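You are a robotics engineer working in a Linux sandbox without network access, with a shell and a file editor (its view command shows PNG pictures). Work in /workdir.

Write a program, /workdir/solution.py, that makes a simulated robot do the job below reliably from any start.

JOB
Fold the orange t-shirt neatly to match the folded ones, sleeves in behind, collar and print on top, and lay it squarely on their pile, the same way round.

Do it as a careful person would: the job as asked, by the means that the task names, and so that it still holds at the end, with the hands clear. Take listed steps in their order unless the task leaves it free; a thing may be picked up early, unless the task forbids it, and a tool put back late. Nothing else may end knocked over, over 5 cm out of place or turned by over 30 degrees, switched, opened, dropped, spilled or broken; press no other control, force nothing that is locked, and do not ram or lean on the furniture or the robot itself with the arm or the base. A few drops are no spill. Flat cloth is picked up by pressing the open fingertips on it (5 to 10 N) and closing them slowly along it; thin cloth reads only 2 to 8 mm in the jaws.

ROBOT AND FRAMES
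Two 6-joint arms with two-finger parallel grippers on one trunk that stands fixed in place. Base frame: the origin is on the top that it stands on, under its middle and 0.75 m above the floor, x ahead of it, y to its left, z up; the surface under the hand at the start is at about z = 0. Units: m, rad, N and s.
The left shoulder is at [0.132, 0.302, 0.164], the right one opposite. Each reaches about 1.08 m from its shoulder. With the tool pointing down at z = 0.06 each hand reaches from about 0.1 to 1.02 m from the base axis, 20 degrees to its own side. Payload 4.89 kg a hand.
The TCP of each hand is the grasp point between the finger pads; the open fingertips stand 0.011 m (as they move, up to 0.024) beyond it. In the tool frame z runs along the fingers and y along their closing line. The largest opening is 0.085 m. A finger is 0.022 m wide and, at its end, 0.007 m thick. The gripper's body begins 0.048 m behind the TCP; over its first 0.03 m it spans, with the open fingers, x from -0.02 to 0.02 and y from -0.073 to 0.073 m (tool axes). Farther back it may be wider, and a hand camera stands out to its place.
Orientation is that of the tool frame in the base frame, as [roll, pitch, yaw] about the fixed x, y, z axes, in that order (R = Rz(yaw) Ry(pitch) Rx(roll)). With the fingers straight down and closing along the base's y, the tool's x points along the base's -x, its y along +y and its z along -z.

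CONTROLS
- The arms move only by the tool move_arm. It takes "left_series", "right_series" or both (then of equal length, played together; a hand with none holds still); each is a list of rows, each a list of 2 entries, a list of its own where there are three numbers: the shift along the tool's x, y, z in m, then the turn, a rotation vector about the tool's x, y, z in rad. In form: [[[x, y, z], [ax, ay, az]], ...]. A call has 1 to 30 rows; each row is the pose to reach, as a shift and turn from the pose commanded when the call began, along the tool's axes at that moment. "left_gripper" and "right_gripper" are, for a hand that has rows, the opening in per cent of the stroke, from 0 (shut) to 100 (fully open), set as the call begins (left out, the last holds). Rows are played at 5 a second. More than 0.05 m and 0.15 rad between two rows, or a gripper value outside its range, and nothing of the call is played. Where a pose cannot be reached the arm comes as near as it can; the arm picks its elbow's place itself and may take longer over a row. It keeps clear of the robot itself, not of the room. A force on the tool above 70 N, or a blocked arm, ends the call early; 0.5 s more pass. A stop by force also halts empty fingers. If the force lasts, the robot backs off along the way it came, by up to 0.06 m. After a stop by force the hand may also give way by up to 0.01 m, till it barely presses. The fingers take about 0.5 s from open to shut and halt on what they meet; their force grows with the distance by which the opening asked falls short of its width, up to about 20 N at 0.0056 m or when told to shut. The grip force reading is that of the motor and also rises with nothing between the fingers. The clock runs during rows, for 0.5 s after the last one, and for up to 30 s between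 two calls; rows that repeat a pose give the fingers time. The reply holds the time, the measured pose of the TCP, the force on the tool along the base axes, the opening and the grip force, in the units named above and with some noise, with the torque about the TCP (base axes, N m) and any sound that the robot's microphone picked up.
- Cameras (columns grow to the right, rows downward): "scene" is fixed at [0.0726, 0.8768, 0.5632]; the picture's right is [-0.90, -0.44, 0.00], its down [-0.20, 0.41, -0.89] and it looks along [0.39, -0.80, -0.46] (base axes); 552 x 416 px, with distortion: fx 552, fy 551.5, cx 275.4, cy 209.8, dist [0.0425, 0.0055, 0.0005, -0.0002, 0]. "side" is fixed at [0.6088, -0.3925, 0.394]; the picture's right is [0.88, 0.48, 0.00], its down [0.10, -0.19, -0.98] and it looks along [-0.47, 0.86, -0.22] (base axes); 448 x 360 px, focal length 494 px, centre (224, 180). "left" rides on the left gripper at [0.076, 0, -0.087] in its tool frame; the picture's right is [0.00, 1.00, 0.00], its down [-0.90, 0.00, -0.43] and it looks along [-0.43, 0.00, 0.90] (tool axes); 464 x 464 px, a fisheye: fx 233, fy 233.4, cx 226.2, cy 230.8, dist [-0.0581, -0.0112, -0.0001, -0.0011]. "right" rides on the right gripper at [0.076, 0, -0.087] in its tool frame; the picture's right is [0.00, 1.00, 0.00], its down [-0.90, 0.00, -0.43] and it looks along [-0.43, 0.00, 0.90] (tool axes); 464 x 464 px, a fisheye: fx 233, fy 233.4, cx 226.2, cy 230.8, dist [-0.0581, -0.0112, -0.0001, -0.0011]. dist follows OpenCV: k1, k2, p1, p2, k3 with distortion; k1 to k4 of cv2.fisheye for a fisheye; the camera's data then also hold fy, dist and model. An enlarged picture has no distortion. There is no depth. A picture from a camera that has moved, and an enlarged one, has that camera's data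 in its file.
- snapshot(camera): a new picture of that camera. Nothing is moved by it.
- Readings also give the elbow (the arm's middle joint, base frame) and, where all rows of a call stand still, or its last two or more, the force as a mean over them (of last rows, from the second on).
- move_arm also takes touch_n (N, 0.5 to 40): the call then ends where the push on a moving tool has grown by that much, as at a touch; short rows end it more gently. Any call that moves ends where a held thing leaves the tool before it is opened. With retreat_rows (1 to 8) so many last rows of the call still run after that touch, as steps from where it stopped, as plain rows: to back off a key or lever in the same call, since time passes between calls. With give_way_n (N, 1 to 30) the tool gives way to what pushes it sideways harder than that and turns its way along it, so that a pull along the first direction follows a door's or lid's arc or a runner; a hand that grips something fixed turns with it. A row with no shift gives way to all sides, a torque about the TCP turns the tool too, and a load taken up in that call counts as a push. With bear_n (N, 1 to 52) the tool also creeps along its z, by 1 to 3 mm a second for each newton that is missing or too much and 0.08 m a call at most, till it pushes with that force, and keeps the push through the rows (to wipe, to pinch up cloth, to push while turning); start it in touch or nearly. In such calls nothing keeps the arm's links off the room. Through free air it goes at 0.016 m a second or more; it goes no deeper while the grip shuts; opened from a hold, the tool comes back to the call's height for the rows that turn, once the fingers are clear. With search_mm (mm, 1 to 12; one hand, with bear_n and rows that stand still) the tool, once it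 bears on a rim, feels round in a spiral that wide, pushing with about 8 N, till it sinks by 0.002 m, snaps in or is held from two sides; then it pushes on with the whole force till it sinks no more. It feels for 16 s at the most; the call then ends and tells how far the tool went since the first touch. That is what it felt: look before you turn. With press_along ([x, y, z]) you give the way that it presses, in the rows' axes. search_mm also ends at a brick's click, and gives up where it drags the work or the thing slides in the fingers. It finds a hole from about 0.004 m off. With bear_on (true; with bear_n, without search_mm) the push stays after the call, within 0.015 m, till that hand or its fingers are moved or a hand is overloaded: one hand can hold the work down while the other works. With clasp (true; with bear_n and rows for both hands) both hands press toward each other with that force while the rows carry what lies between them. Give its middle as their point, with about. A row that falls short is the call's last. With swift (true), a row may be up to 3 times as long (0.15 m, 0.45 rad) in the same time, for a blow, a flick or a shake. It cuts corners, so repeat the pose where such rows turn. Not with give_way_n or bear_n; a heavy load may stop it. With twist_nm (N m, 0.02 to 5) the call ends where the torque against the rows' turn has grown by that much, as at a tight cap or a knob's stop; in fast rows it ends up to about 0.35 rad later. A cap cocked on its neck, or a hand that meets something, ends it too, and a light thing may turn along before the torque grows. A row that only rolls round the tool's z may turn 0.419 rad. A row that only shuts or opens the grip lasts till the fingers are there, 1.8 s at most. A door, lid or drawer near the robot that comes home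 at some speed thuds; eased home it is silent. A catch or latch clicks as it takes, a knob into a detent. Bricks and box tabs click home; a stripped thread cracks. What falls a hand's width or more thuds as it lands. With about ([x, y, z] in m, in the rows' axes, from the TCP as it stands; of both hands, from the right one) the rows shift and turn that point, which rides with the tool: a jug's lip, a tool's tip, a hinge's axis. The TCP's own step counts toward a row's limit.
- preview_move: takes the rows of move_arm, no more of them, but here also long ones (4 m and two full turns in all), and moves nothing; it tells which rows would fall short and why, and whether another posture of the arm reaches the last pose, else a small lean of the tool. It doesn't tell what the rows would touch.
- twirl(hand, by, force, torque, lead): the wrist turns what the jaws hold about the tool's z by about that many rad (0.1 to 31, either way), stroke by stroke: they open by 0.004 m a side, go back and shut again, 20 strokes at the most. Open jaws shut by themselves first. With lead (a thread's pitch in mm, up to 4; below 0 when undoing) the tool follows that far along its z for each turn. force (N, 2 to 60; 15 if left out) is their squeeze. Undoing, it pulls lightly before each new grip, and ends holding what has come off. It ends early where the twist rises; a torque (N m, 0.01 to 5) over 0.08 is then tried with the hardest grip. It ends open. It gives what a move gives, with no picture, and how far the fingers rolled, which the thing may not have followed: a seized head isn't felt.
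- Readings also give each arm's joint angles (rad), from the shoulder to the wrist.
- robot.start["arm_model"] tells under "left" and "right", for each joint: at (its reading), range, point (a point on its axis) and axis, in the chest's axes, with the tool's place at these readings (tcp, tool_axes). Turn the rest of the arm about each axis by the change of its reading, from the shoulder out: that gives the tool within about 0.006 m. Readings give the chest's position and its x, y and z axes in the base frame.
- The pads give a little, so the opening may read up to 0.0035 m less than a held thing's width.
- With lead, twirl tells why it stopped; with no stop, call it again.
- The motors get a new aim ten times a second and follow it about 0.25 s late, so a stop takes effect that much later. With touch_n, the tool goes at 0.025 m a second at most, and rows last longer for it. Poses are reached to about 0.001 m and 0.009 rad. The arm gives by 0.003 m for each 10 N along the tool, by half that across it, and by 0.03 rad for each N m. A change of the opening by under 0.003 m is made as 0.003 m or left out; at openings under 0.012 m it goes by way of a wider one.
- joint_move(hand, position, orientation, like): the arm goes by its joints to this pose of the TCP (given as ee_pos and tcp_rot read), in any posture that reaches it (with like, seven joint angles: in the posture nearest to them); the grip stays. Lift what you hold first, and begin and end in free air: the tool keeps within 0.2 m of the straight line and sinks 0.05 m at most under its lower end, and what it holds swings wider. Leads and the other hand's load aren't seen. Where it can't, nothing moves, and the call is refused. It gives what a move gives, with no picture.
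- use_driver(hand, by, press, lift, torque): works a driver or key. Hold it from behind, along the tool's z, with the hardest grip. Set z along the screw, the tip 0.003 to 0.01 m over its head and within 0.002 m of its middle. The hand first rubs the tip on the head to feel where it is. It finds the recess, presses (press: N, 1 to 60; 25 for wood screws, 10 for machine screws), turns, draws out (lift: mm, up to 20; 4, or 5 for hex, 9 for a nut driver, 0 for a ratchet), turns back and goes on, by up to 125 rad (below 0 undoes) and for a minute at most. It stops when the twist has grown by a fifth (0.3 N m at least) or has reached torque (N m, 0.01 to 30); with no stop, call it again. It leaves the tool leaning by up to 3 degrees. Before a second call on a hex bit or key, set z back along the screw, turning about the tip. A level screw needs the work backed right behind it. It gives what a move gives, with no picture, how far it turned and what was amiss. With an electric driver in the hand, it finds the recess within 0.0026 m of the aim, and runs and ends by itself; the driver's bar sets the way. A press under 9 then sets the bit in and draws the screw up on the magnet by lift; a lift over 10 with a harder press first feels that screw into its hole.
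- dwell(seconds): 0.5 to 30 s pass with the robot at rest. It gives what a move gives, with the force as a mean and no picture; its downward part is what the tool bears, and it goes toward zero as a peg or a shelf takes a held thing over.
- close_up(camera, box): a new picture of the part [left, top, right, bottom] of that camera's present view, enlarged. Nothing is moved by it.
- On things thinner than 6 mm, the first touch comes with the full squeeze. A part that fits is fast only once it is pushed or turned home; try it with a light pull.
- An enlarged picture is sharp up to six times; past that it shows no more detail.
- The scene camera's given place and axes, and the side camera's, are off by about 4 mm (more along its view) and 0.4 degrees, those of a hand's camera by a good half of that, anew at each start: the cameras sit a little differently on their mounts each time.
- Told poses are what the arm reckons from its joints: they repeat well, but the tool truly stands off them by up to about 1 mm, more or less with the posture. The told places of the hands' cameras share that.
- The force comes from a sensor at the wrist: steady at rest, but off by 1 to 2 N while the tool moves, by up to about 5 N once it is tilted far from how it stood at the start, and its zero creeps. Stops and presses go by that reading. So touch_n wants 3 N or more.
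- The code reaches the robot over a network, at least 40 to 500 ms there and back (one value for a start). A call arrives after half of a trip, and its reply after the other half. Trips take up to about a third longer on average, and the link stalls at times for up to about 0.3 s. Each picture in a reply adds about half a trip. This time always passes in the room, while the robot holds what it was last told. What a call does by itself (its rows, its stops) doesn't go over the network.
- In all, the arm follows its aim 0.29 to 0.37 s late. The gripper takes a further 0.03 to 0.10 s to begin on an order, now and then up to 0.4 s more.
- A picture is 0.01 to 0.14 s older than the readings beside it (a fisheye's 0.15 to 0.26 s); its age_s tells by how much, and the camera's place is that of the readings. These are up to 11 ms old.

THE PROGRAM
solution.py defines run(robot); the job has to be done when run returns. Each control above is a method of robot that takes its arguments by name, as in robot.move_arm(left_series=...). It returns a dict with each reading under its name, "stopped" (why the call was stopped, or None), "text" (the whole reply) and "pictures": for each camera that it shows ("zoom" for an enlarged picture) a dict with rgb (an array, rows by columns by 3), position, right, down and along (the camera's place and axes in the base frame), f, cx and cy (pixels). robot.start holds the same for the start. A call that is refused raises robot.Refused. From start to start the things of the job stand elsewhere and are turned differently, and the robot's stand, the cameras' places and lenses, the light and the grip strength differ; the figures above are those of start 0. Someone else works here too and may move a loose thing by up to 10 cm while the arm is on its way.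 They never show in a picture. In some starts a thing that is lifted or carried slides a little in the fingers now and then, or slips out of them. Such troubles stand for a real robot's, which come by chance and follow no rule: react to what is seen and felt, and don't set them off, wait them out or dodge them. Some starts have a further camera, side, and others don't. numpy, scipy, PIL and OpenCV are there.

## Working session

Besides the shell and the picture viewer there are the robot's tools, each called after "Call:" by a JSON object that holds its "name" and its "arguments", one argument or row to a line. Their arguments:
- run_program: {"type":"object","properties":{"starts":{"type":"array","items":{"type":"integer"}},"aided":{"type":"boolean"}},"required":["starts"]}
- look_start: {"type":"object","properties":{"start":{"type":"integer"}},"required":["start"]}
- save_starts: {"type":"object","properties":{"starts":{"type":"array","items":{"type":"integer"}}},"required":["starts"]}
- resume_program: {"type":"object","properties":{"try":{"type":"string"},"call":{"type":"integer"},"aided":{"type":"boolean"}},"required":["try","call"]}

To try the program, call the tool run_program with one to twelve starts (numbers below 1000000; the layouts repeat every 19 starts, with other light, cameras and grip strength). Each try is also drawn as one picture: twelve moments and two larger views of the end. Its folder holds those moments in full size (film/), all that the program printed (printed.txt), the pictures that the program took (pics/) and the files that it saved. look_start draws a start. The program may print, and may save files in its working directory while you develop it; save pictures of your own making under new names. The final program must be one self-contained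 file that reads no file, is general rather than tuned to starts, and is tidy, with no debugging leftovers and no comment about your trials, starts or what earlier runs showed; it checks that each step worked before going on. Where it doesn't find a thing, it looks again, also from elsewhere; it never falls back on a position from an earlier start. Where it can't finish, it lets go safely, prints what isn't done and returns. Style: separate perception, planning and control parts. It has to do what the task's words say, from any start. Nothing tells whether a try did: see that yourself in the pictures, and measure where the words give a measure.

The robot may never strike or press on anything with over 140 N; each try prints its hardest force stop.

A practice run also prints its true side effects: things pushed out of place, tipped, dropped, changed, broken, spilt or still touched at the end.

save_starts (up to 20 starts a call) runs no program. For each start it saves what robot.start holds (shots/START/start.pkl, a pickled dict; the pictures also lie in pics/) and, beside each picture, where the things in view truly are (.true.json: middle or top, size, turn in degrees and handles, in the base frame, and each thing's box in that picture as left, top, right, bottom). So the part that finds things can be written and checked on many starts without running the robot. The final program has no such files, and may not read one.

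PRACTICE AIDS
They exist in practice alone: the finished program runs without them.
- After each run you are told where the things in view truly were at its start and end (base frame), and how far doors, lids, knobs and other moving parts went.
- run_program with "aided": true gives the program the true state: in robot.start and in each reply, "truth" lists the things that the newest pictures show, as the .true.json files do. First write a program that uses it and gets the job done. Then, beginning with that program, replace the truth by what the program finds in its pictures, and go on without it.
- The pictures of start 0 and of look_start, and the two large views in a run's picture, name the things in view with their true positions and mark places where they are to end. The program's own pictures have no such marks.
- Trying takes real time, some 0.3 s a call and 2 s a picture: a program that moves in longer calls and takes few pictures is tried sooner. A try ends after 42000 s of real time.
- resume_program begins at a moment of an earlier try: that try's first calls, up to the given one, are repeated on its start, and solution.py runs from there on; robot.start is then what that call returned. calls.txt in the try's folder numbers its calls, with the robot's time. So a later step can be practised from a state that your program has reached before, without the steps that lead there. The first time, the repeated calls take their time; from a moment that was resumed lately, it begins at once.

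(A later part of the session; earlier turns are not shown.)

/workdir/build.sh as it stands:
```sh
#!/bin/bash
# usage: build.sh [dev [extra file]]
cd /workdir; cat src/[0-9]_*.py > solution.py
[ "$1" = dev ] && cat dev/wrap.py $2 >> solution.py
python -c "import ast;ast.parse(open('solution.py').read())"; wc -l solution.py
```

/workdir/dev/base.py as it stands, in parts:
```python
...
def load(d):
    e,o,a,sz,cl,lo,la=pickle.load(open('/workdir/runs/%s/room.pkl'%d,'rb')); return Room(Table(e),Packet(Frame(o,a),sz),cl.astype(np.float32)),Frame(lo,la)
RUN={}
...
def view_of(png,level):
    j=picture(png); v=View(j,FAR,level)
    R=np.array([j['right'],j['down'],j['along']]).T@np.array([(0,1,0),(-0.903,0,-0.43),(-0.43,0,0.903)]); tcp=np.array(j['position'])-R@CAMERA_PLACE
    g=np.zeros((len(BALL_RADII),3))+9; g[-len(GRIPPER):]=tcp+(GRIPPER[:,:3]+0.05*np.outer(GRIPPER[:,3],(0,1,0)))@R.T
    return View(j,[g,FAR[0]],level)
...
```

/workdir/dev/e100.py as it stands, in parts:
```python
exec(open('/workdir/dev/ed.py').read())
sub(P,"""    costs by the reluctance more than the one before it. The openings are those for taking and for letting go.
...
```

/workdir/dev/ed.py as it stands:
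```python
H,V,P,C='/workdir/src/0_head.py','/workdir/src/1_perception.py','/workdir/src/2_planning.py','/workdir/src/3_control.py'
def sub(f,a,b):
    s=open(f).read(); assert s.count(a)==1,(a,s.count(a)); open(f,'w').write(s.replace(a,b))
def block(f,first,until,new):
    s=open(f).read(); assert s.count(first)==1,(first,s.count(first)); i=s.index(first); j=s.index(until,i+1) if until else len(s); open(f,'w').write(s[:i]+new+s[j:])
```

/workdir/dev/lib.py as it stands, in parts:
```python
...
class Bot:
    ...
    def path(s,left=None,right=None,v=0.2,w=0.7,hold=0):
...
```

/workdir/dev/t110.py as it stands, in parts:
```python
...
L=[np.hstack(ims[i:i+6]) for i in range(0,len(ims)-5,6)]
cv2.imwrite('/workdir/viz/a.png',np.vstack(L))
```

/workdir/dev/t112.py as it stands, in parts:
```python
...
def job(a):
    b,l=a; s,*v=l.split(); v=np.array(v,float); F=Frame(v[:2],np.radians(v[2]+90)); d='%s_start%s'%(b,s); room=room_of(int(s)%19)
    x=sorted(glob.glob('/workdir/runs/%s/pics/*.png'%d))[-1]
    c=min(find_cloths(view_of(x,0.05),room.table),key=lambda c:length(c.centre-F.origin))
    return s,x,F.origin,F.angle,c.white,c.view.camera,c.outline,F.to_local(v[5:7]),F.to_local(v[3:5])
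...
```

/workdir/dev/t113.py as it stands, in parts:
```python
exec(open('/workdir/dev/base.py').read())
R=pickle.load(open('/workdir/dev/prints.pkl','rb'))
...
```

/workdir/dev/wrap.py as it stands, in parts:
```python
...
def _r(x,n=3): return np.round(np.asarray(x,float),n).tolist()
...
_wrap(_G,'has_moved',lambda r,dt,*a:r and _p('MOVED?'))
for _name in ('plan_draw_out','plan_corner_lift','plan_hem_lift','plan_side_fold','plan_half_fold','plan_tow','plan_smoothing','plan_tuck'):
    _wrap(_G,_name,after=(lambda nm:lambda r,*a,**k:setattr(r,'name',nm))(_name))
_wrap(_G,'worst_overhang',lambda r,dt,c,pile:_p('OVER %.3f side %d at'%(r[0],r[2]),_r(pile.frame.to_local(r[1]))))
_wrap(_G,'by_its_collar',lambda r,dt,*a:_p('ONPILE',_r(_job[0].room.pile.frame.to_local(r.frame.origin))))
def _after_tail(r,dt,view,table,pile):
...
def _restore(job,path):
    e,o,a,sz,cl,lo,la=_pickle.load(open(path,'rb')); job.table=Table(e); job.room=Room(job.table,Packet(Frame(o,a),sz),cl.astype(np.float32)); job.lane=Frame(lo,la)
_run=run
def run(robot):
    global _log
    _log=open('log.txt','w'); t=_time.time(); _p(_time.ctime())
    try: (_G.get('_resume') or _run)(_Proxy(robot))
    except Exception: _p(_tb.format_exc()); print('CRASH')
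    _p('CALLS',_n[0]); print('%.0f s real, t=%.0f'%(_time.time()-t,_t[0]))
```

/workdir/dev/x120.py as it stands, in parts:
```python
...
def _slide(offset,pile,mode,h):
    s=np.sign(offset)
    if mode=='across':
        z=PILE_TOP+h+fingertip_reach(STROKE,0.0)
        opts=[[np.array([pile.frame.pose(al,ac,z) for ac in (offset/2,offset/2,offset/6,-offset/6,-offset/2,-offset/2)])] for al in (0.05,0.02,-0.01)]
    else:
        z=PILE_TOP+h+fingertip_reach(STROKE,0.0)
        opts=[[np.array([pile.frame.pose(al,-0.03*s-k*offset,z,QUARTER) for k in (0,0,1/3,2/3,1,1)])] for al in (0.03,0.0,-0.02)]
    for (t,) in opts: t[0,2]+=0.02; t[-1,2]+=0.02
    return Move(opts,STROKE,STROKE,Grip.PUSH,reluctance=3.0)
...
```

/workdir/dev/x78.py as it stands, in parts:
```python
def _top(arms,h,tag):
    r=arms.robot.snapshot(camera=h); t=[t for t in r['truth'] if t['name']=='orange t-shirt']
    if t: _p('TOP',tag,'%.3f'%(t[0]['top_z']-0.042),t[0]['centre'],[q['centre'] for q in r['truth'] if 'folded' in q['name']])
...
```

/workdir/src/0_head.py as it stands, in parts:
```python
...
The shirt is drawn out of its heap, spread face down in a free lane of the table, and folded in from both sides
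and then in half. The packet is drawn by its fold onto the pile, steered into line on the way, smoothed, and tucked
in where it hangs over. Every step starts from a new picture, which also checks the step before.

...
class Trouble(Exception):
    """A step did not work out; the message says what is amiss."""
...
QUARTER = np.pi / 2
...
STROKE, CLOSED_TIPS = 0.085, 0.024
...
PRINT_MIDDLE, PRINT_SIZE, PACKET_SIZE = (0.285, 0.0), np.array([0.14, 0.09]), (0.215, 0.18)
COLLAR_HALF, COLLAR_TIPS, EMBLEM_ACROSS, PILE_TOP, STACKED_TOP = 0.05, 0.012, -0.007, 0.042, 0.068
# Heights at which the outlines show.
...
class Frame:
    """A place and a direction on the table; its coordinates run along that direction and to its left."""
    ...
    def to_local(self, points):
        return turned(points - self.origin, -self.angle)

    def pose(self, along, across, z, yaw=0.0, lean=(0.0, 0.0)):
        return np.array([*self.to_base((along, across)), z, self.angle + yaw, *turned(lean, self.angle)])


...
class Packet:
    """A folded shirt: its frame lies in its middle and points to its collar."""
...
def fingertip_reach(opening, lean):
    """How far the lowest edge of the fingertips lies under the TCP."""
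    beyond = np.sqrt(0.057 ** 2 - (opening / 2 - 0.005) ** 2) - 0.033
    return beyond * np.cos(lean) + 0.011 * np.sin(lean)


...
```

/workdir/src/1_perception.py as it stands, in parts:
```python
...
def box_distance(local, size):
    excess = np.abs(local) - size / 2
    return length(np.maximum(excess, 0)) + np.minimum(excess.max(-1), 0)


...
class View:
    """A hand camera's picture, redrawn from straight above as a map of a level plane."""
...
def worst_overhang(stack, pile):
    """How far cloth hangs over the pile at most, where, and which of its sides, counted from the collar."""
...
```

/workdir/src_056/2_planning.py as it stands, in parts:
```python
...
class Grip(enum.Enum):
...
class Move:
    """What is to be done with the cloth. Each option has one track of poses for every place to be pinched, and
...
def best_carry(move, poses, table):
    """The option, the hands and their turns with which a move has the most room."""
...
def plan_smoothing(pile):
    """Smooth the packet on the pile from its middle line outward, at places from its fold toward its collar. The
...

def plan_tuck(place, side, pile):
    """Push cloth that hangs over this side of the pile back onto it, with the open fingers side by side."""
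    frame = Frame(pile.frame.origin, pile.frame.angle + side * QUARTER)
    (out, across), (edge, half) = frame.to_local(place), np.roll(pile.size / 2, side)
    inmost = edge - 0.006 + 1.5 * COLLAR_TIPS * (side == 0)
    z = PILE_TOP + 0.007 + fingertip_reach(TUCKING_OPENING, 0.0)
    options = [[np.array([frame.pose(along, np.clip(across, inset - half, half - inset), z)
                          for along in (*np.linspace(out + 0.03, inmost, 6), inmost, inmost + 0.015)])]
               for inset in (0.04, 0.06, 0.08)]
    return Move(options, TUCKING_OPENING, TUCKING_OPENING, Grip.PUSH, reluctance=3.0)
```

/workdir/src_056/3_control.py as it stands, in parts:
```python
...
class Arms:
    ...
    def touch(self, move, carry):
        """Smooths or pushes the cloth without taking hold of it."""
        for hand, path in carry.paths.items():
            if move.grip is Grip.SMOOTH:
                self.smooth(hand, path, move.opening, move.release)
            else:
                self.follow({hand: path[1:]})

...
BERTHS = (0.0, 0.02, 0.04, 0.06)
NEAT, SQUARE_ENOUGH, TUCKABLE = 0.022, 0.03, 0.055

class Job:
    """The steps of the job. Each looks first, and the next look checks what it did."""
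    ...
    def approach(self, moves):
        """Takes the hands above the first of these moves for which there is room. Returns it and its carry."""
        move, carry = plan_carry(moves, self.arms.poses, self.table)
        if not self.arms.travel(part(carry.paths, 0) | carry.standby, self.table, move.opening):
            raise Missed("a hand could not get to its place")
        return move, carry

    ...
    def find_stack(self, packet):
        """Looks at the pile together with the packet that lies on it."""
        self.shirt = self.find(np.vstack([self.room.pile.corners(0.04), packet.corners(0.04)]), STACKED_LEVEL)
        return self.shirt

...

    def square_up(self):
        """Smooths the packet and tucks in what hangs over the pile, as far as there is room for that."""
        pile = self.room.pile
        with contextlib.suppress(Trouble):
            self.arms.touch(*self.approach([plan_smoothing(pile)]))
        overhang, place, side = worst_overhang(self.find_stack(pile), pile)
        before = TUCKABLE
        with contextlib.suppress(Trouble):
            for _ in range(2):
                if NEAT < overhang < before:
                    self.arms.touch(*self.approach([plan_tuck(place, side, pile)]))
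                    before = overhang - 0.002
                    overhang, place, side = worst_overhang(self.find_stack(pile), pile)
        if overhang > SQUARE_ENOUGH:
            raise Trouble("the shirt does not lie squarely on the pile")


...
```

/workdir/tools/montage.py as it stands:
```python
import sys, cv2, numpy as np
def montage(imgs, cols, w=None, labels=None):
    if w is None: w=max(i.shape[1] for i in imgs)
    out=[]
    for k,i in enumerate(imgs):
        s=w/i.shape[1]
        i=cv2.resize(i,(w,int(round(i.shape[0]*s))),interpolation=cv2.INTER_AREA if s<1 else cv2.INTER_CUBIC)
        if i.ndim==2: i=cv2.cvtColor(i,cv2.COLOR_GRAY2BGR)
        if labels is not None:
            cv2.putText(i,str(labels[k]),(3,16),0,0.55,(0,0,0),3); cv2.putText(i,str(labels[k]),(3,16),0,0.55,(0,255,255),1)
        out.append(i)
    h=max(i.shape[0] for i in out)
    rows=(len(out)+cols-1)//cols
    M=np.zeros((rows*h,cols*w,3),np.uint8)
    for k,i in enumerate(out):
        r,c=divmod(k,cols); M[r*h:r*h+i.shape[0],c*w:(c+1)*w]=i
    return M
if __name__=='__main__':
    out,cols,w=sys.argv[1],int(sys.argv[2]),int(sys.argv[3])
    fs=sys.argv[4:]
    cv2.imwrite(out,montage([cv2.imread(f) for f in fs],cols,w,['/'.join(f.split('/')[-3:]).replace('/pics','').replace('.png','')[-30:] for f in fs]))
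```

Call:
{"name": "resume_program", "arguments": {
  "try": "056_start1034",
  "call": 110,
  "aided": true
}}

```text
start 1034: the program ran to its end; ended at 294 s after 2 calls; force stops 0; side effects: none; picture: runs/057_start1034/film.png
truly, at the start (base frame, m): orange t-shirt middle [0.34, 0.191, 0.034], its own corners (two of the hem, then the upper outer ends) [[0.389, 0.128, 0.001], [0.34, 0.18, 0.001], [0.389, 0.289, 0.001], [0.32, 0.112, 0.001]], the middle of its top edge [0.304, 0.265, 0.009], 18% lying open; window handle middle [0.414, -0.405, 0.377], turned to 0.0 degrees (shut 0.0, open 90.0)
truly, at the end (base frame, m): orange t-shirt middle [-0.208, -0.087, 0.056], its own corners (two of the hem, then the upper outer ends) [[-0.11, -0.106, 0.057], [-0.151, -0.158, 0.059], [-0.262, -0.177, 0.045], [-0.214, -0.105, 0.054]], the middle of its top edge [-0.118, -0.141, 0.06], 25% lying open; folded orange t-shirt middle [-0.206, -0.097, 0.031], turned -133.0 degrees; folded orange t-shirt middle [-0.198, -0.102, 0.01], turned -135.0 degrees; red plug middle [-0.304, -0.32, 0.007], turned 45.0 degrees; red plug middle [-0.333, -0.35, 0.007], turned 45.0 degrees; green plug middle [-0.362, -0.379, 0.007], turned 45.0 degrees; window handle middle [0.414, -0.405, 0.377], turned to 0.0 degrees (shut 0.0, open 90.0); green plug middle [-0.392, -0.408, 0.007], turned 45.0 degrees; red patch lead middle [-0.227, -0.427, 0.003]
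truly, parts that move: window handle turns from 0 (shut) to 90 (open) degrees: 0 at the start, 0 to 0 on the way, 0 at the end; window sash turns from 0 (shut) to 80 (open) degrees: 0 at the start, 0 to 0 on the way, 0 at the end; synthesizer tune knob turns from 0 (shut) to 270 (open) degrees: 135 at the start, 135 to 135 on the way, 135 at the end; synthesizer speed knob turns from 0 (shut) to 270 (open) degrees: 135 at the start, 135 to 135 on the way, 135 at the end
CRASH
7 s real, t=293
```

```bash
cd /workdir && cat runs/057_start1034/log.txt | tail -20; sed -n 30,34p src/1_perception.py
```

```text
TRUTH c [-0.208, -0.087, 0.056] own [[-0.11, -0.106, 0.057], [-0.151, -0.158, 0.059], [-0.262, -0.177, 0.045], [-0.214, -0.105, 0.054]] neck [-0.118, -0.141, 0.06] open 0.25 top 0.08
PILE {'centre': [-0.206, -0.097, 0.031]}
PILE {'centre': [-0.198, -0.102, 0.01]}
Traceback (most recent call last):
  File "solution.py", line 1747, in run
    try: (_G.get('_resume') or _run)(_Proxy(robot))
         ~~~~~~~~~~~~~~~~~~~~~~~~~~~^^^^^^^^^^^^^^^
  File "solution.py", line 1769, in _resume
    o=look()
  File "solution.py", line 1767, in look
    o=top_offset(job.find_stack(pile),pile); t=[t for t in _truth[0] or [] if t['name']=='orange t-shirt']
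  File "solution.py", line 586, in top_offset
    emblem = white[box_distance(white, (0.085, 0.15)) < 0, 1]
                   ~~~~~~~~~~~~^^^^^^^^^^^^^^^^^^^^^^
  File "solution.py", line 235, in box_distance
    excess = np.abs(local) - size / 2
                             ~~~~~^~~
TypeError: unsupported operand type(s) for /: 'tuple' and 'int'

CALLS 2
def box_distance(local, size):
    excess = np.abs(local) - size / 2
    return length(np.maximum(excess, 0)) + np.minimum(excess.max(-1), 0)
```

```bash
cd /workdir && python - <<'EOF'
exec(open('dev/ed.py').read())
sub(V,'''white[box_distance(white, (0.085, 0.15)) < 0, 1]''','''white[box_distance(white, EMBLEM_AREA) < 0, 1]''')
sub(H,'''COLLAR_HALF, COLLAR_TIPS, EMBLEM_ACROSS, PILE_TOP, STACKED_TOP = 0.05, 0.012, -0.007, 0.042, 0.068''','''EMBLEM_AREA, EMBLEM_ACROSS = np.array([0.085, 0.15]), -0.007
COLLAR_HALF, COLLAR_TIPS, PILE_TOP, STACKED_TOP = 0.05, 0.012, 0.042, 0.068''')
EOF
./build.sh dev dev/x120.py
```

```text
1776 solution.py
```

Call:
{"name": "resume_program", "arguments": {
  "try": "056_start1034",
  "call": 110,
  "aided": true
}}

```text
start 1034: the program ran to its end; ended at 314 s after 10 calls; force stops 0; side effects: none; picture: runs/058_start1034/film.png
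truly, at the start (base frame, m): orange t-shirt middle [0.34, 0.191, 0.034], its own corners (two of the hem, then the upper outer ends) [[0.389, 0.128, 0.001], [0.34, 0.18, 0.001], [0.389, 0.289, 0.001], [0.32, 0.112, 0.001]], the middle of its top edge [0.304, 0.265, 0.009], 18% lying open; window handle middle [0.414, -0.405, 0.377], turned to 0.0 degrees (shut 0.0, open 90.0)
truly, at the end (base frame, m): orange t-shirt middle [-0.211, -0.093, 0.057], its own corners (two of the hem, then the upper outer ends) [[-0.123, -0.123, 0.058], [-0.155, -0.165, 0.061], [-0.264, -0.177, 0.044], [-0.216, -0.106, 0.053]], the middle of its top edge [-0.126, -0.158, 0.068], 25% lying open; folded orange t-shirt middle [-0.206, -0.097, 0.031], turned -133.0 degrees; folded orange t-shirt middle [-0.198, -0.102, 0.01], turned -135.0 degrees; red plug middle [-0.304, -0.32, 0.007], turned 45.0 degrees; red plug middle [-0.333, -0.35, 0.007], turned 45.0 degrees; green plug middle [-0.362, -0.379, 0.007], turned 45.0 degrees; window handle middle [0.414, -0.405, 0.377], turned to 0.0 degrees (shut 0.0, open 90.0); green plug middle [-0.392, -0.408, 0.007], turned 45.0 degrees; red patch lead middle [-0.227, -0.427, 0.003]
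truly, parts that move: window handle turns from 0 (shut) to 90 (open) degrees: 0 at the start, 0 to 0 on the way, 0 at the end
OFFSET 0.025 neck [0.099, 0.025] centre [-0.004, 0.003] top 0.080
OFFSET 0.015 neck [0.103, 0.012] centre [-0.003, -0.001] top 0.081
OFFSET 0.011 neck [0.104, 0.007] centre [-0.002, -0.003] top 0.082
115 s real, t=313
```

```bash
cd /workdir && export OMP_NUM_THREADS=1 OPENBLAS_NUM_THREADS=1; cat > tools/slides.py <<'EOF'
# slides.py px cols runs... : every picture of these resumed runs in the pile's frame -> viz/a.png
exec(open('/workdir/dev/base.py').read())
w,cols=int(sys.argv[1]),int(sys.argv[2]); ims=[]; BOX=np.array([0.229,0.189]); HALF=0.15
ENDS={l.split()[0]:np.array(l.split()[1:],float) for f in glob.glob('/workdir/dev/ends/*.txt') for l in open(f)}
for d in sys.argv[3:]:
    s=d.split('start')[1]; v=ENDS[s]; F=Frame(v[:2],np.radians(v[2]+90)); row=[]
    for png in sorted(glob.glob('/workdir/runs/%s/pics/*.png'%d)):
        n=os.path.basename(png)
        if n.startswith('000') or json.load(open(png[:-4]+'.json'))['position'][2]<0.3: continue
        im=_top.top(png,F.origin,HALF,0.055,w,F.angle); h=BOX/2*w/HALF/2
        cv2.rectangle(im,(int(w/2-h[1]),int(w/2-h[0])),(int(w/2+h[1]),int(w/2+h[0])),(255,255,0),1); cv2.putText(im,d[:3]+' '+s+' '+n[:3],(3,14),0,0.5,(0,255,255),1); row.append(im)
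    row=row[-cols:]; ims+=row+[0*row[0]]*(cols-len(row))
cv2.imwrite('/workdir/viz/a.png',montage(ims,cols,w))
EOF
python tools/slides.py 400 3 058_start1034; grep -v "^TRUTH\|^PILE" runs/058_start1034/log.txt | cut -c1-170
```

```text
Tue Dec 29 20:19:22 2026
  view right [-0.28, -0.11, 0.29, 3.34, 0.01, -0.03] cpu 0.1
  #1 t=293.1 (3s) n=3 left_gripper=58.8 l [0.145, -0.072, 0.42] o=0.0502 F=[0.1, -0.5, -0.4] r [-0.277, -0.109, 0.295] o=0.0505 F=[-0.7, -0.4, 0.4] 
FOUND v01 #2 c=[-0.203, -0.092] area=0.039 span=0.254 unseen=0.00 white=2246
OFFSET 0.025 neck [0.099, 0.025] centre [-0.004, 0.003] top 0.080
STEP ? after #2 t=293
CARRY cost 0.0 gap 0.055 cpu 0.1 r [-0.162, -0.117] yaw 137 lean [0.0, 0.0]
  #3 t=297.1 (7s) n=9 left_gripper=100.0 l [0.145, -0.072, 0.42] o=0.0851 F=[0.0, -0.7, -0.1] r [-0.161, -0.116, 0.176] o=0.0851 F=[-0.6, -0.2, 0.1] 
  #4 t=300.1 (37s) n=10 r [-0.158, -0.135, 0.186] o=0.0851 F=[-1.0, -0.6, 0.1] 
  view right [-0.27, -0.11, 0.3, 3.26, 0.01, -0.05] cpu 0.1
  #5 t=303.2 (6s) n=9 left_gripper=58.8 l [0.145, -0.072, 0.42] o=0.0502 F=[0.1, -0.6, -0.1] r [-0.274, -0.105, 0.303] o=0.0505 F=[-0.2, -0.4, 0.4] 
FOUND v02 #6 c=[-0.204, -0.094] area=0.038 span=0.254 unseen=0.00 white=1617
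OFFSET 0.015 neck [0.103, 0.012] centre [-0.003, -0.001] top 0.081
STEP ? after #6 t=303
CARRY cost 0.0 gap 0.060 cpu 0.1 r [-0.165, -0.121] yaw 137 lean [0.0, 0.0]
  #7 t=307.1 (9s) n=9 left_gripper=100.0 l [0.145, -0.072, 0.42] o=0.0851 F=[0.0, -0.4, -0.2] r [-0.166, -0.12, 0.177] o=0.0851 F=[-0.3, -0.3, 0.1] 
  #8 t=310.1 (38s) n=10 r [-0.155, -0.132, 0.186] o=0.0851 F=[-0.3, 0.3, 0.1] 
  view right [-0.27, -0.11, 0.3, 3.26, 0.01, -0.05] cpu 0.1
  #9 t=313.2 (7s) n=9 left_gripper=58.8 l [0.145, -0.072, 0.42] o=0.0502 F=[0.2, -0.6, -0.2] r [-0.275, -0.106, 0.303] o=0.0505 F=[0.2, -0.5, 0.2] 
FOUND v03 #10 c=[-0.206, -0.096] area=0.038 span=0.255 unseen=0.00 white=1665
OFFSET 0.011 neck [0.104, 0.007] centre [-0.002, -0.003] top 0.082
CALLS 10
```

View /workdir/viz/a.png

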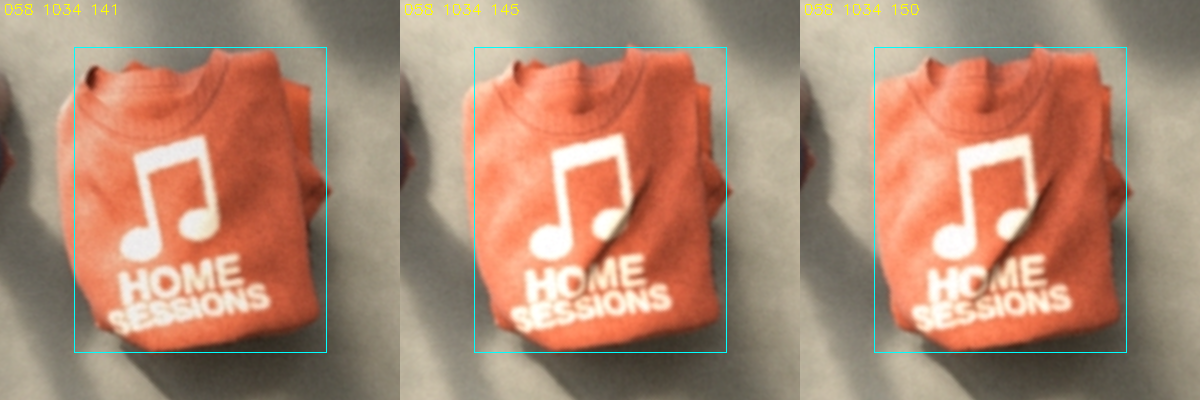

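```bash
cd /workdir && sed -i "s/^_PLAN=.*/_PLAN=[('along',0.012),('along',0.012)]/; s/for al in (0.03,0.0,-0.02)/for al in (0.005,-0.02)/" dev/x120.py && ./build.sh dev dev/x120.py
```

```text
1776 solution.py
```

Call:
{"name": "resume_program", "arguments": {
  "try": "056_start1034",
  "call": 110,
  "aided": true
}}

```text
start 1034: the program ran to its end; ended at 311 s after 10 calls; force stops 0; side effects: none; picture: runs/059_start1034/film.png
truly, at the start (base frame, m): orange t-shirt middle [0.34, 0.191, 0.034], its own corners (two of the hem, then the upper outer ends) [[0.389, 0.128, 0.001], [0.34, 0.18, 0.001], [0.389, 0.289, 0.001], [0.32, 0.112, 0.001]], the middle of its top edge [0.304, 0.265, 0.009], 18% lying open; window handle middle [0.414, -0.405, 0.377], turned to 0.0 degrees (shut 0.0, open 90.0)
truly, at the end (base frame, m): orange t-shirt middle [-0.212, -0.092, 0.056], its own corners (two of the hem, then the upper outer ends) [[-0.115, -0.114, 0.06], [-0.157, -0.168, 0.061], [-0.266, -0.179, 0.037], [-0.216, -0.107, 0.055]], the middle of its top edge [-0.123, -0.15, 0.059], 26% lying open; folded orange t-shirt middle [-0.206, -0.097, 0.031], turned -133.0 degrees; folded orange t-shirt middle [-0.198, -0.102, 0.01], turned -135.0 degrees; red plug middle [-0.304, -0.32, 0.007], turned 45.0 degrees; red plug middle [-0.333, -0.35, 0.007], turned 45.0 degrees; green plug middle [-0.362, -0.379, 0.007], turned 45.0 degrees; red patch lead middle [-0.227, -0.427, 0.003]; green plug middle [-0.392, -0.408, 0.007], turned 45.0 degrees; window handle middle [0.414, -0.405, 0.377], turned to 0.0 degrees (shut 0.0, open 90.0); green patch lead middle [-0.285, -0.485, 0.003]
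truly, parts that move: window handle turns from 0 (shut) to 90 (open) degrees: 0 at the start, 0 to 0 on the way, 0 at the end; synthesizer tune knob turns from 0 (shut) to 270 (open) degrees: 135 at the start, 135 to 135 on the way, 135 at the end
OFFSET 0.025 neck [0.099, 0.025] centre [-0.004, 0.003] top 0.080
OFFSET 0.008 neck [0.101, 0.017] centre [-0.004, -0.002] top 0.079
OFFSET 0.005 neck [0.101, 0.015] centre [-0.004, -0.003] top 0.080
204 s real, t=311
```

```bash
cd /workdir && export OMP_NUM_THREADS=1 OPENBLAS_NUM_THREADS=1; python tools/slides.py 400 3 059_start1034
```

```text
(no output)
```

View /workdir/viz/a.png

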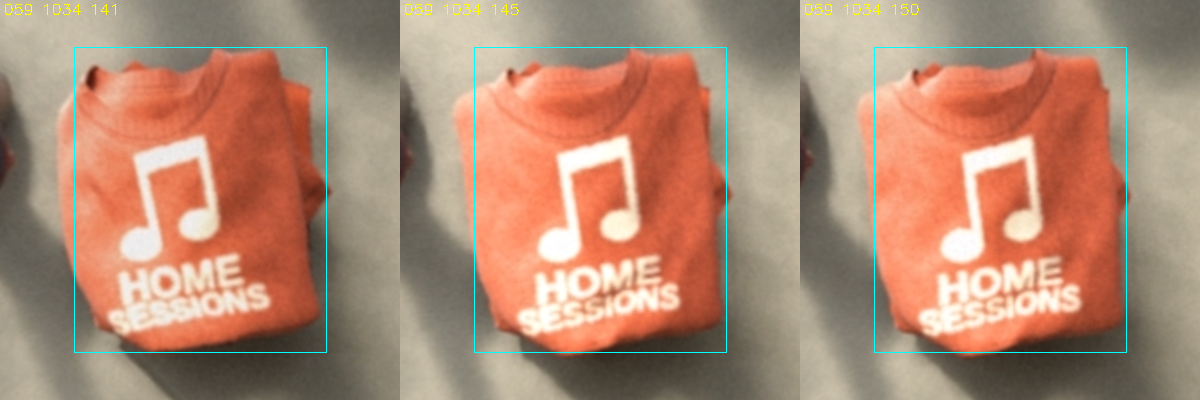

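```bash
cd /workdir && sed -i "s/for al in (0.005,-0.02)/for al in (0.025,0.0,-0.02)/" dev/x120.py && ./build.sh dev dev/x120.py
```

```text
1776 solution.py
```

Call:
{"name": "resume_program", "arguments": {
  "try": "056_start1034",
  "call": 110,
  "aided": true
}}

```text
start 1034: the program ran to its end; ended at 312 s after 10 calls; force stops 0; side effects: none; picture: runs/060_start1034/film.png
truly, at the start (base frame, m): orange t-shirt middle [0.34, 0.191, 0.034], its own corners (two of the hem, then the upper outer ends) [[0.389, 0.128, 0.001], [0.34, 0.18, 0.001], [0.389, 0.289, 0.001], [0.32, 0.112, 0.001]], the middle of its top edge [0.304, 0.265, 0.009], 18% lying open; window handle middle [0.414, -0.405, 0.377], turned to 0.0 degrees (shut 0.0, open 90.0)
truly, at the end (base frame, m): orange t-shirt middle [-0.212, -0.092, 0.056], its own corners (two of the hem, then the upper outer ends) [[-0.115, -0.114, 0.059], [-0.153, -0.164, 0.055], [-0.267, -0.18, 0.035], [-0.216, -0.106, 0.055]], the middle of its top edge [-0.123, -0.151, 0.058], 26% lying open; folded orange t-shirt middle [-0.206, -0.097, 0.031], turned -133.0 degrees; folded orange t-shirt middle [-0.198, -0.102, 0.01], turned -135.0 degrees; red plug middle [-0.304, -0.32, 0.007], turned 45.0 degrees; red plug middle [-0.333, -0.35, 0.007], turned 45.0 degrees; green plug middle [-0.362, -0.379, 0.007], turned 45.0 degrees; red patch lead middle [-0.227, -0.427, 0.003]; green plug middle [-0.392, -0.408, 0.007], turned 45.0 degrees; window handle middle [0.414, -0.405, 0.377], turned to 0.0 degrees (shut 0.0, open 90.0); green patch lead middle [-0.285, -0.485, 0.003]
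truly, parts that move: window handle turns from 0 (shut) to 90 (open) degrees: 0 at the start, 0 to 0 on the way, 0 at the end; synthesizer tune knob turns from 0 (shut) to 270 (open) degrees: 135 at the start, 135 to 135 on the way, 135 at the end
OFFSET 0.025 neck [0.099, 0.025] centre [-0.004, 0.003] top 0.080
OFFSET 0.008 neck [0.102, 0.017] centre [-0.004, -0.002] top 0.081
OFFSET 0.007 neck [0.102, 0.014] centre [-0.004, -0.003] top 0.081
242 s real, t=311
```

```bash
cd /workdir && export OMP_NUM_THREADS=1 OPENBLAS_NUM_THREADS=1; python tools/slides.py 400 3 060_start1034; cat > dev/t114.py <<'EOF'
# is there room for the slide in each layout?
exec(open('/workdir/dev/base.py').read())
for i in range(19):
    room=load(RUN[i])[0]; pile=room.pile; out=[]
    for off in (0.02,-0.02):
        s=np.sign(off); z=PILE_TOP+0.012+fingertip_reach(STROKE,0.0)
        for al in (0.025,0.0,-0.02,-0.04):
            t=np.array([pile.frame.pose(al,-0.03*s-k*off,z,QUARTER) for k in (0,0,1/3,2/3,1,1)]); t[[0,-1],2]+=0.02
            c=best_carry(Move([[t]],STROKE,STROKE,Grip.PUSH),poses,room.table); out.append('%5.1f'%c.cost)
        out.append('|')
    m=plan_smoothing(pile); c=best_carry(m,poses,room.table)
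    print('L%-2d'%i,*out,'smooth spots',(len(next(iter(c.paths.values())))-3)//2)
EOF
python dev/t114.py
```

```text
L0    0.4   0.3   0.3   0.1 |   0.0   0.0   0.0   0.0 | smooth spots 4
L1    0.0   0.1   0.1   0.1 |   1.6   2.3   2.6   2.5 | smooth spots 4
L2    0.3   0.5   0.7   0.7 |   2.5   2.4   2.3   2.0 | smooth spots 4
L3    0.5   1.0   1.4   1.6 |   3.7   2.4   1.8   1.4 | smooth spots 4
L4    0.8   1.4   1.6   1.7 |   2.9   2.2   1.5   1.1 | smooth spots 3
L5    0.1   0.1   0.1   0.1 |   0.0   0.0   0.0   0.0 | smooth spots 4
L6    0.5   0.8   1.1   1.0 |   3.0   2.6   2.2   1.6 | smooth spots 3
L7    0.1   0.1   0.1   0.1 |   2.8   2.6   2.0   1.4 | smooth spots 4
L8    0.0   0.0   0.0   0.1 |   0.1   0.1   0.7   1.8 | smooth spots 4
L9    0.0   0.0   0.2   0.3 |   0.9   2.1   2.9   3.6 | smooth spots 4
L10   0.0   0.0   0.1   0.2 |   0.3   1.1   2.0   3.0 | smooth spots 4
L11   0.0   0.1   0.2   0.3 |   0.7   1.8   2.7   3.2 | smooth spots 4
L12   0.0   0.0   0.0   0.0 |   0.0   0.0   0.2   1.3 | smooth spots 4
L13   0.1   0.1   0.1   0.1 |   0.0   0.0   0.0   0.0 | smooth spots 4
L14   0.2   0.5   0.7   0.7 |   3.0   2.9   2.7   2.4 | smooth spots 4
L15   0.0   0.3   0.9   1.6 |   0.4   2.2   5.4   2.0 | smooth spots 4
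L16   0.0   0.0   0.0   0.0 |   0.0   0.0   0.0   0.0 | smooth spots 4
L17   0.1   0.1   0.2   0.2 |   2.2   2.7   2.7   2.3 | smooth spots 4
L18   0.0   0.1   0.3   0.5 |   0.9   2.4   3.2   3.1 | smooth spots 4
```

View /workdir/viz/a.png

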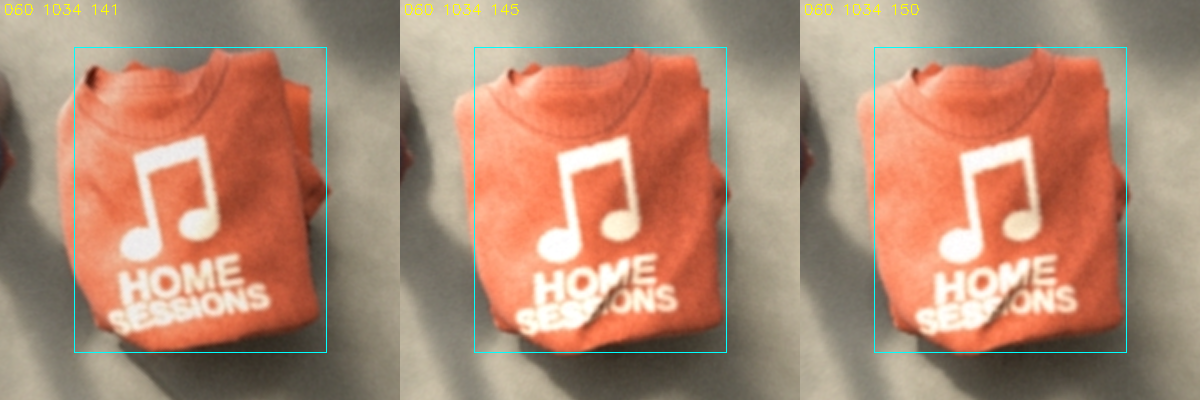

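```bash
cd /workdir && export OMP_NUM_THREADS=1 OPENBLAS_NUM_THREADS=1; python - <<'EOF'
exec(open('dev/ed.py').read())
sub(P,'''def plan_tuck(place, side, pile):''','''def plan_centring(offset, pile):
    """Draw the packet's top layer back to the pile's middle line. The open fingertips are set lightly, one behind
    the other, on the side toward which it has to go."""
    z = PILE_TOP + 0.012 + fingertip_reach(STROKE, 0.0)
    stroke = -0.03 * np.sign(offset) - np.clip(offset, -0.03, 0.03) * np.array([0, 0, 1, 2, 3, 3]) / 3
    options = [[np.array([pile.frame.pose(along, across, z + above, QUARTER)
                          for across, above in zip(stroke, (0.02, 0.0, 0.0, 0.0, 0.0, 0.02))])]
               for along in (0.005, -0.02)]
    return Move(options, STROKE, STROKE, Grip.PUSH, reluctance=3.0)


def plan_tuck(place, side, pile):''')
block(C,'''    def square_up(self):''','''def run(robot):''','''    def tidy(self, move):
        """Strokes the packet on the pile, where there is room for that, and looks at it anew."""
        with contextlib.suppress(Trouble):
            self.arms.touch(*self.approach([move]))
        self.find_stack(self.room.pile)

    def square_up(self):
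        """Smooths the packet, centres its top layer, and tucks in what hangs over the pile."""
        pile = self.room.pile
        self.tidy(plan_smoothing(pile))
        for _ in range(2):
            offset = top_offset(self.shirt, pile)
            if abs(offset) > CENTRED:
                self.tidy(plan_centring(offset, pile))
        overhang, place, side = worst_overhang(self.shirt, pile)
        before = TUCKABLE
        for _ in range(2):
            if NEAT < overhang < before:
                self.tidy(plan_tuck(place, side, pile))
                before = overhang - 0.002
                overhang, place, side = worst_overhang(self.shirt, pile)
        if overhang > SQUARE_ENOUGH:
            raise Trouble("the shirt does not lie squarely on the pile")


''')
sub(C,'NEAT, SQUARE_ENOUGH, TUCKABLE = 0.022, 0.03, 0.055','CENTRED, NEAT, SQUARE_ENOUGH, TUCKABLE = 0.011, 0.022, 0.03, 0.055')
sub(H,'''steered into line on the way, smoothed, and tucked
in where it hangs over. Every step starts from a new picture, which also checks the step before.''','''steered into line on the way, smoothed, centred,
and tucked in where it hangs over. Every step starts from a new picture, which also checks the step before.''')
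EOF
sed -i "s/'plan_smoothing','plan_tuck'/'plan_smoothing','plan_centring','plan_tuck'/" dev/wrap.py
sed -i "s|^_wrap(_G,'by_its_collar'|_wrap(_G,'top_offset',lambda r,dt,*a:_p('TOPOFF %.3f'%r))\n&|" dev/wrap.py
cat > dev/x121.py <<'EOF'
import glob as _glob
def _layout_room():
    s=int(_os.getcwd().split('start')[-1].split('_')[0].split('/')[0])%19
    return [p for p in sorted(_glob.glob('/workdir/runs/0*_start*/room.pkl')) if int(p.split('start')[1].split('/')[0].split('_')[0])%19==s and '018'<=p.split('/')[-2][:3]<'046'][-1]
_top_offset=top_offset
def top_offset(stack,pile):
    o=_top_offset(stack,pile); t=[t for t in _truth[0] or [] if t['name']=='orange t-shirt']
    print('OFFSET %.3f'%o+(' neck %s centre %s top %.3f'%(_r(pile.frame.to_local(np.array(t[0]['neck'][:2]))),_r(pile.frame.to_local(np.array(t[0]['centre'][:2]))),t[0]['top_z']) if t else '')); return o
def _resume(robot):
    job=Job(robot); _restore(job,_layout_room()); pile=job.room.pile; tidy=job.tidy
    job.tidy=lambda move:job.find_stack(pile) if move.grip is Grip.SMOOTH else tidy(move)
    job.square_up(); top_offset(job.shirt,pile)
EOF
cat > dev/t115.py <<'EOF'
exec(open('/workdir/dev/base.py').read())
import types
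for i,(s,x,o,a,w,cam,O,neck,c) in enumerate(pickle.load(open('/workdir/dev/prints.pkl','rb'))):
    v=View.__new__(View); v.camera,v.level=cam,0.05; off=top_offset(types.SimpleNamespace(view=v,white=w),Packet(Frame(o,a),None))
    print(s,'%5.0f%s neck %4.0f centre %4.0f'%(1000*off,'*' if abs(off)>CENTRED else ' ',1000*neck[1],1000*c[1]),end=' | ' if (i+1)%4 else '\n')
EOF
python dev/t115.py; ./build.sh dev dev/x121.py
```

```text
1000     3  neck    7 centre   -2 | 1001     3  neck   -8 centre    1 | 1002     5  neck   10 centre    4 | 1003     8  neck    2 centre    3
1004    -1  neck  -18 centre   -5 | 1005   -16* neck  -14 centre    3 | 1006   -13* neck   -9 centre   -3 | 1007   -12* neck  -11 centre   -2
1008   -23* neck  -28 centre   -6 | 1009    -1  neck   -1 centre    2 | 1010    -6  neck    0 centre    4 | 1011   -17* neck  -16 centre   -3
1012     5  neck    6 centre    2 | 1013   -20* neck  -10 centre   -2 | 1014    12* neck   -7 centre   -6 | 1015    -8  neck  -15 centre   -7
1016    -4  neck   -7 centre   -7 | 1017   -10  neck   13 centre    2 | 1018    -3  neck   -3 centre    5 | 1019   -17* neck  -24 centre  -16
1020    -4  neck    3 centre   -4 | 1021     4  neck   15 centre    1 | 1022     7  neck   11 centre    8 | 1023    -8  neck   -9 centre   -1
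1024    -5  neck    5 centre    2 | 1025    16* neck   17 centre   12 | 1026    18* neck   11 centre    4 | 1027    -9  neck   -4 centre   -1
1028   -13* neck  -19 centre   -9 | 1029     0  neck    1 centre   -0 | 1030     6  neck   13 centre    6 | 1031     4  neck    1 centre    1
1032    -3  neck    6 centre    5 | 1033    -1  neck    5 centre    1 | 1034    25* neck   28 centre    6 | 1035    -9  neck  -14 centre   -8
1782 solution.py
```

Call:
{"name": "resume_program", "arguments": {
  "try": "046_start1008",
  "call": 96,
  "aided": true
}}

```text
start 1008: the program ran to its end; ended at 250 s after 6 calls; force stops 0; side effects: none; picture: runs/061_start1008/film.png
truly, at the start (base frame, m): orange t-shirt middle [0.376, 0.096, 0.034], its own corners (two of the hem, then the upper outer ends) [[0.44, 0.049, 0.001], [0.378, 0.085, 0.001], [0.396, 0.204, 0.001], [0.378, 0.015, 0.001]], the middle of its top edge [0.32, 0.157, 0.01], 18% lying open
truly, at the end (base frame, m): orange t-shirt middle [-0.264, -0.059, 0.055], its own corners (two of the hem, then the upper outer ends) [[-0.161, -0.051, 0.053], [-0.213, -0.131, 0.05], [-0.309, -0.111, 0.056], [-0.242, -0.069, 0.047]], the middle of its top edge [-0.18, -0.12, 0.053], 26% lying open; folded orange t-shirt middle [-0.261, -0.059, 0.031], turned -117.0 degrees; folded orange t-shirt middle [-0.251, -0.061, 0.01], turned -118.0 degrees; red plug middle [-0.304, -0.32, 0.007], turned 45.0 degrees; red plug middle [-0.333, -0.35, 0.007], turned 45.0 degrees
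truly, parts that move: window handle turns from 0 (shut) to 90 (open) degrees: 0 at the start, 0 to 0 on the way, 0 at the end; window sash turns from 0 (shut) to 80 (open) degrees: 0 at the start, 0 to 0 on the way, 0 at the end
OFFSET -0.022 neck [0.101, -0.03] centre [-0.001, -0.006] top 0.076
OFFSET -0.010 neck [0.102, -0.02] centre [-0.001, -0.001] top 0.075
OFFSET -0.010 neck [0.102, -0.02] centre [-0.001, -0.001] top 0.075
51 s real, t=250
```

```bash
cd /workdir && export OMP_NUM_THREADS=1 OPENBLAS_NUM_THREADS=1; python tools/slides.py 400 3 061_start1008; grep -v "^TRUTH\|^PILE" runs/061_start1008/log.txt | cut -c1-150
```

```text
Tue Dec 29 21:16:13 2026
  view right [-0.2, -0.09, 0.3, -0.45, 0.02, -0.01] cpu 0.1
  #1 t=239.4 (3s) n=3 left_gripper=58.8 l [0.564, 0.316, 0.42] o=0.0503 F=[-0.1, -0.1, -0.3] r [-0.198, -0.089, 0.305] o=0.0503 F=[-1.0, -0.1, 0.6] 
FOUND v01 #2 c=[-0.263, -0.063] area=0.037 span=0.267 unseen=0.00 white=1464
TOPOFF -0.022
STEP plan_centring after #2 t=239
CARRY cost 2.3 gap 0.018 cpu 0.1 r [-0.248, -0.038] yaw 64 lean [-0.09, -0.18]
  #3 t=243.8 (7s) n=15 left_gripper=100.0 l [0.564, 0.316, 0.42] o=0.0852 F=[-0.2, 0.0, -0.1] r [-0.246, -0.038, 0.174] o=0.0852 F=[-0.1, -0.7, 2.1] 
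  #4 t=246.7 (32s) n=11 r [-0.216, -0.019, 0.185] o=0.0852 F=[-0.8, -0.4, 0.6] 
  view right [-0.19, -0.06, 0.3, 0.01, -0.04, -0.08] cpu 0.1
  #5 t=249.9 (5s) n=11 left_gripper=58.8 l [0.564, 0.316, 0.42] o=0.0503 F=[-0.1, -0.5, -0.4] r [-0.185, -0.06, 0.301] o=0.0503 F=[-1.0, 0.2, 0.1] 
FOUND v02 #6 c=[-0.259, -0.058] area=0.038 span=0.269 unseen=0.00 white=1420
TOPOFF -0.010
OVER 0.013 side 1 at [0.085, 0.101]
TOPOFF -0.010
CALLS 6
```

View /workdir/viz/a.png

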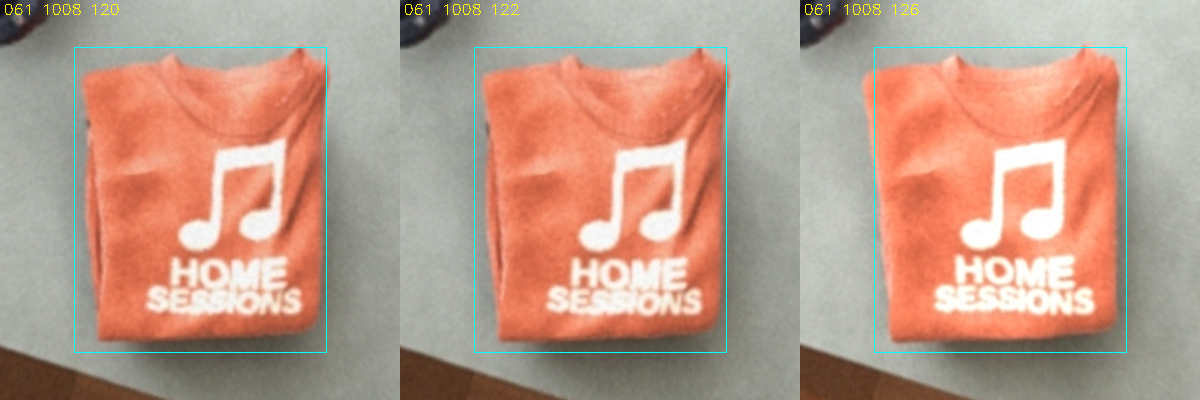

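```bash
cd /workdir && python - <<'EOF'
exec(open('dev/ed.py').read())
sub(P,'''the other, on the side toward which it has to go."""''','''the other, on the side toward which it has to go. They go a little farther, as the cloth lags behind them."""''')
sub(P,'np.clip(offset, -0.03, 0.03) * np.array','np.clip(1.3 * offset, -0.03, 0.03) * np.array')
sub(C,'TUCKABLE = 0.011,','TUCKABLE = 0.01,')
EOF
./build.sh dev dev/x121.py
```

```text
1782 solution.py
```

Call:
{"name": "resume_program", "arguments": {
  "try": "046_start1008",
  "call": 96,
  "aided": true
}}

```text
start 1008: the program ran to its end; ended at 250 s after 6 calls; force stops 0; side effects: none; picture: runs/062_start1008/film.png
truly, at the start (base frame, m): orange t-shirt middle [0.376, 0.096, 0.034], its own corners (two of the hem, then the upper outer ends) [[0.44, 0.049, 0.001], [0.378, 0.085, 0.001], [0.396, 0.204, 0.001], [0.378, 0.015, 0.001]], the middle of its top edge [0.32, 0.157, 0.01], 18% lying open
truly, at the end (base frame, m): orange t-shirt middle [-0.263, -0.056, 0.055], its own corners (two of the hem, then the upper outer ends) [[-0.159, -0.046, 0.054], [-0.213, -0.13, 0.05], [-0.309, -0.111, 0.056], [-0.242, -0.068, 0.047]], the middle of its top edge [-0.178, -0.114, 0.052], 26% lying open; folded orange t-shirt middle [-0.261, -0.059, 0.031], turned -117.0 degrees; folded orange t-shirt middle [-0.251, -0.061, 0.01], turned -118.0 degrees; red plug middle [-0.304, -0.32, 0.007], turned 45.0 degrees; red plug middle [-0.333, -0.35, 0.007], turned 45.0 degrees
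OFFSET -0.022 neck [0.101, -0.03] centre [-0.001, -0.006] top 0.076
OFFSET -0.003 neck [0.101, -0.013] centre [-0.001, 0.002] top 0.075
OFFSET -0.003 neck [0.101, -0.013] centre [-0.001, 0.002] top 0.075
58 s real, t=250
```

Call:
{"name": "resume_program", "arguments": {
  "try": "056_start1034",
  "call": 110,
  "aided": true
}}

```text
start 1034: the program ran to its end; ended at 303 s after 6 calls; force stops 0; side effects: none; picture: runs/063_start1034/film.png
truly, at the start (base frame, m): orange t-shirt middle [0.34, 0.191, 0.034], its own corners (two of the hem, then the upper outer ends) [[0.389, 0.128, 0.001], [0.34, 0.18, 0.001], [0.389, 0.289, 0.001], [0.32, 0.112, 0.001]], the middle of its top edge [0.304, 0.265, 0.009], 18% lying open; window handle middle [0.414, -0.405, 0.377], turned to 0.0 degrees (shut 0.0, open 90.0)
truly, at the end (base frame, m): orange t-shirt middle [-0.212, -0.092, 0.056], its own corners (two of the hem, then the upper outer ends) [[-0.114, -0.112, 0.059], [-0.158, -0.169, 0.061], [-0.266, -0.179, 0.038], [-0.216, -0.107, 0.055]], the middle of its top edge [-0.123, -0.15, 0.059], 26% lying open; folded orange t-shirt middle [-0.206, -0.097, 0.031], turned -133.0 degrees; folded orange t-shirt middle [-0.198, -0.102, 0.01], turned -135.0 degrees; red plug middle [-0.304, -0.32, 0.007], turned 45.0 degrees; red plug middle [-0.333, -0.35, 0.007], turned 45.0 degrees; green plug middle [-0.362, -0.379, 0.007], turned 45.0 degrees; red patch lead middle [-0.227, -0.427, 0.003]; green plug middle [-0.392, -0.408, 0.007], turned 45.0 degrees; window handle middle [0.414, -0.405, 0.377], turned to 0.0 degrees (shut 0.0, open 90.0); green patch lead middle [-0.285, -0.485, 0.003]
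truly, parts that move: window handle turns from 0 (shut) to 90 (open) degrees: 0 at the start, 0 to 0 on the way, 0 at the end; synthesizer tune knob turns from 0 (shut) to 270 (open) degrees: 135 at the start, 135 to 135 on the way, 135 at the end
OFFSET 0.025 neck [0.099, 0.025] centre [-0.004, 0.003] top 0.080
OFFSET 0.004 neck [0.101, 0.015] centre [-0.004, -0.003] top 0.080
OFFSET 0.004 neck [0.101, 0.015] centre [-0.004, -0.003] top 0.080
73 s real, t=302
```

```bash
cd /workdir && export OMP_NUM_THREADS=1 OPENBLAS_NUM_THREADS=1; python tools/slides.py 400 3 062_start1008 063_start1034
```

```text
(no output)
```

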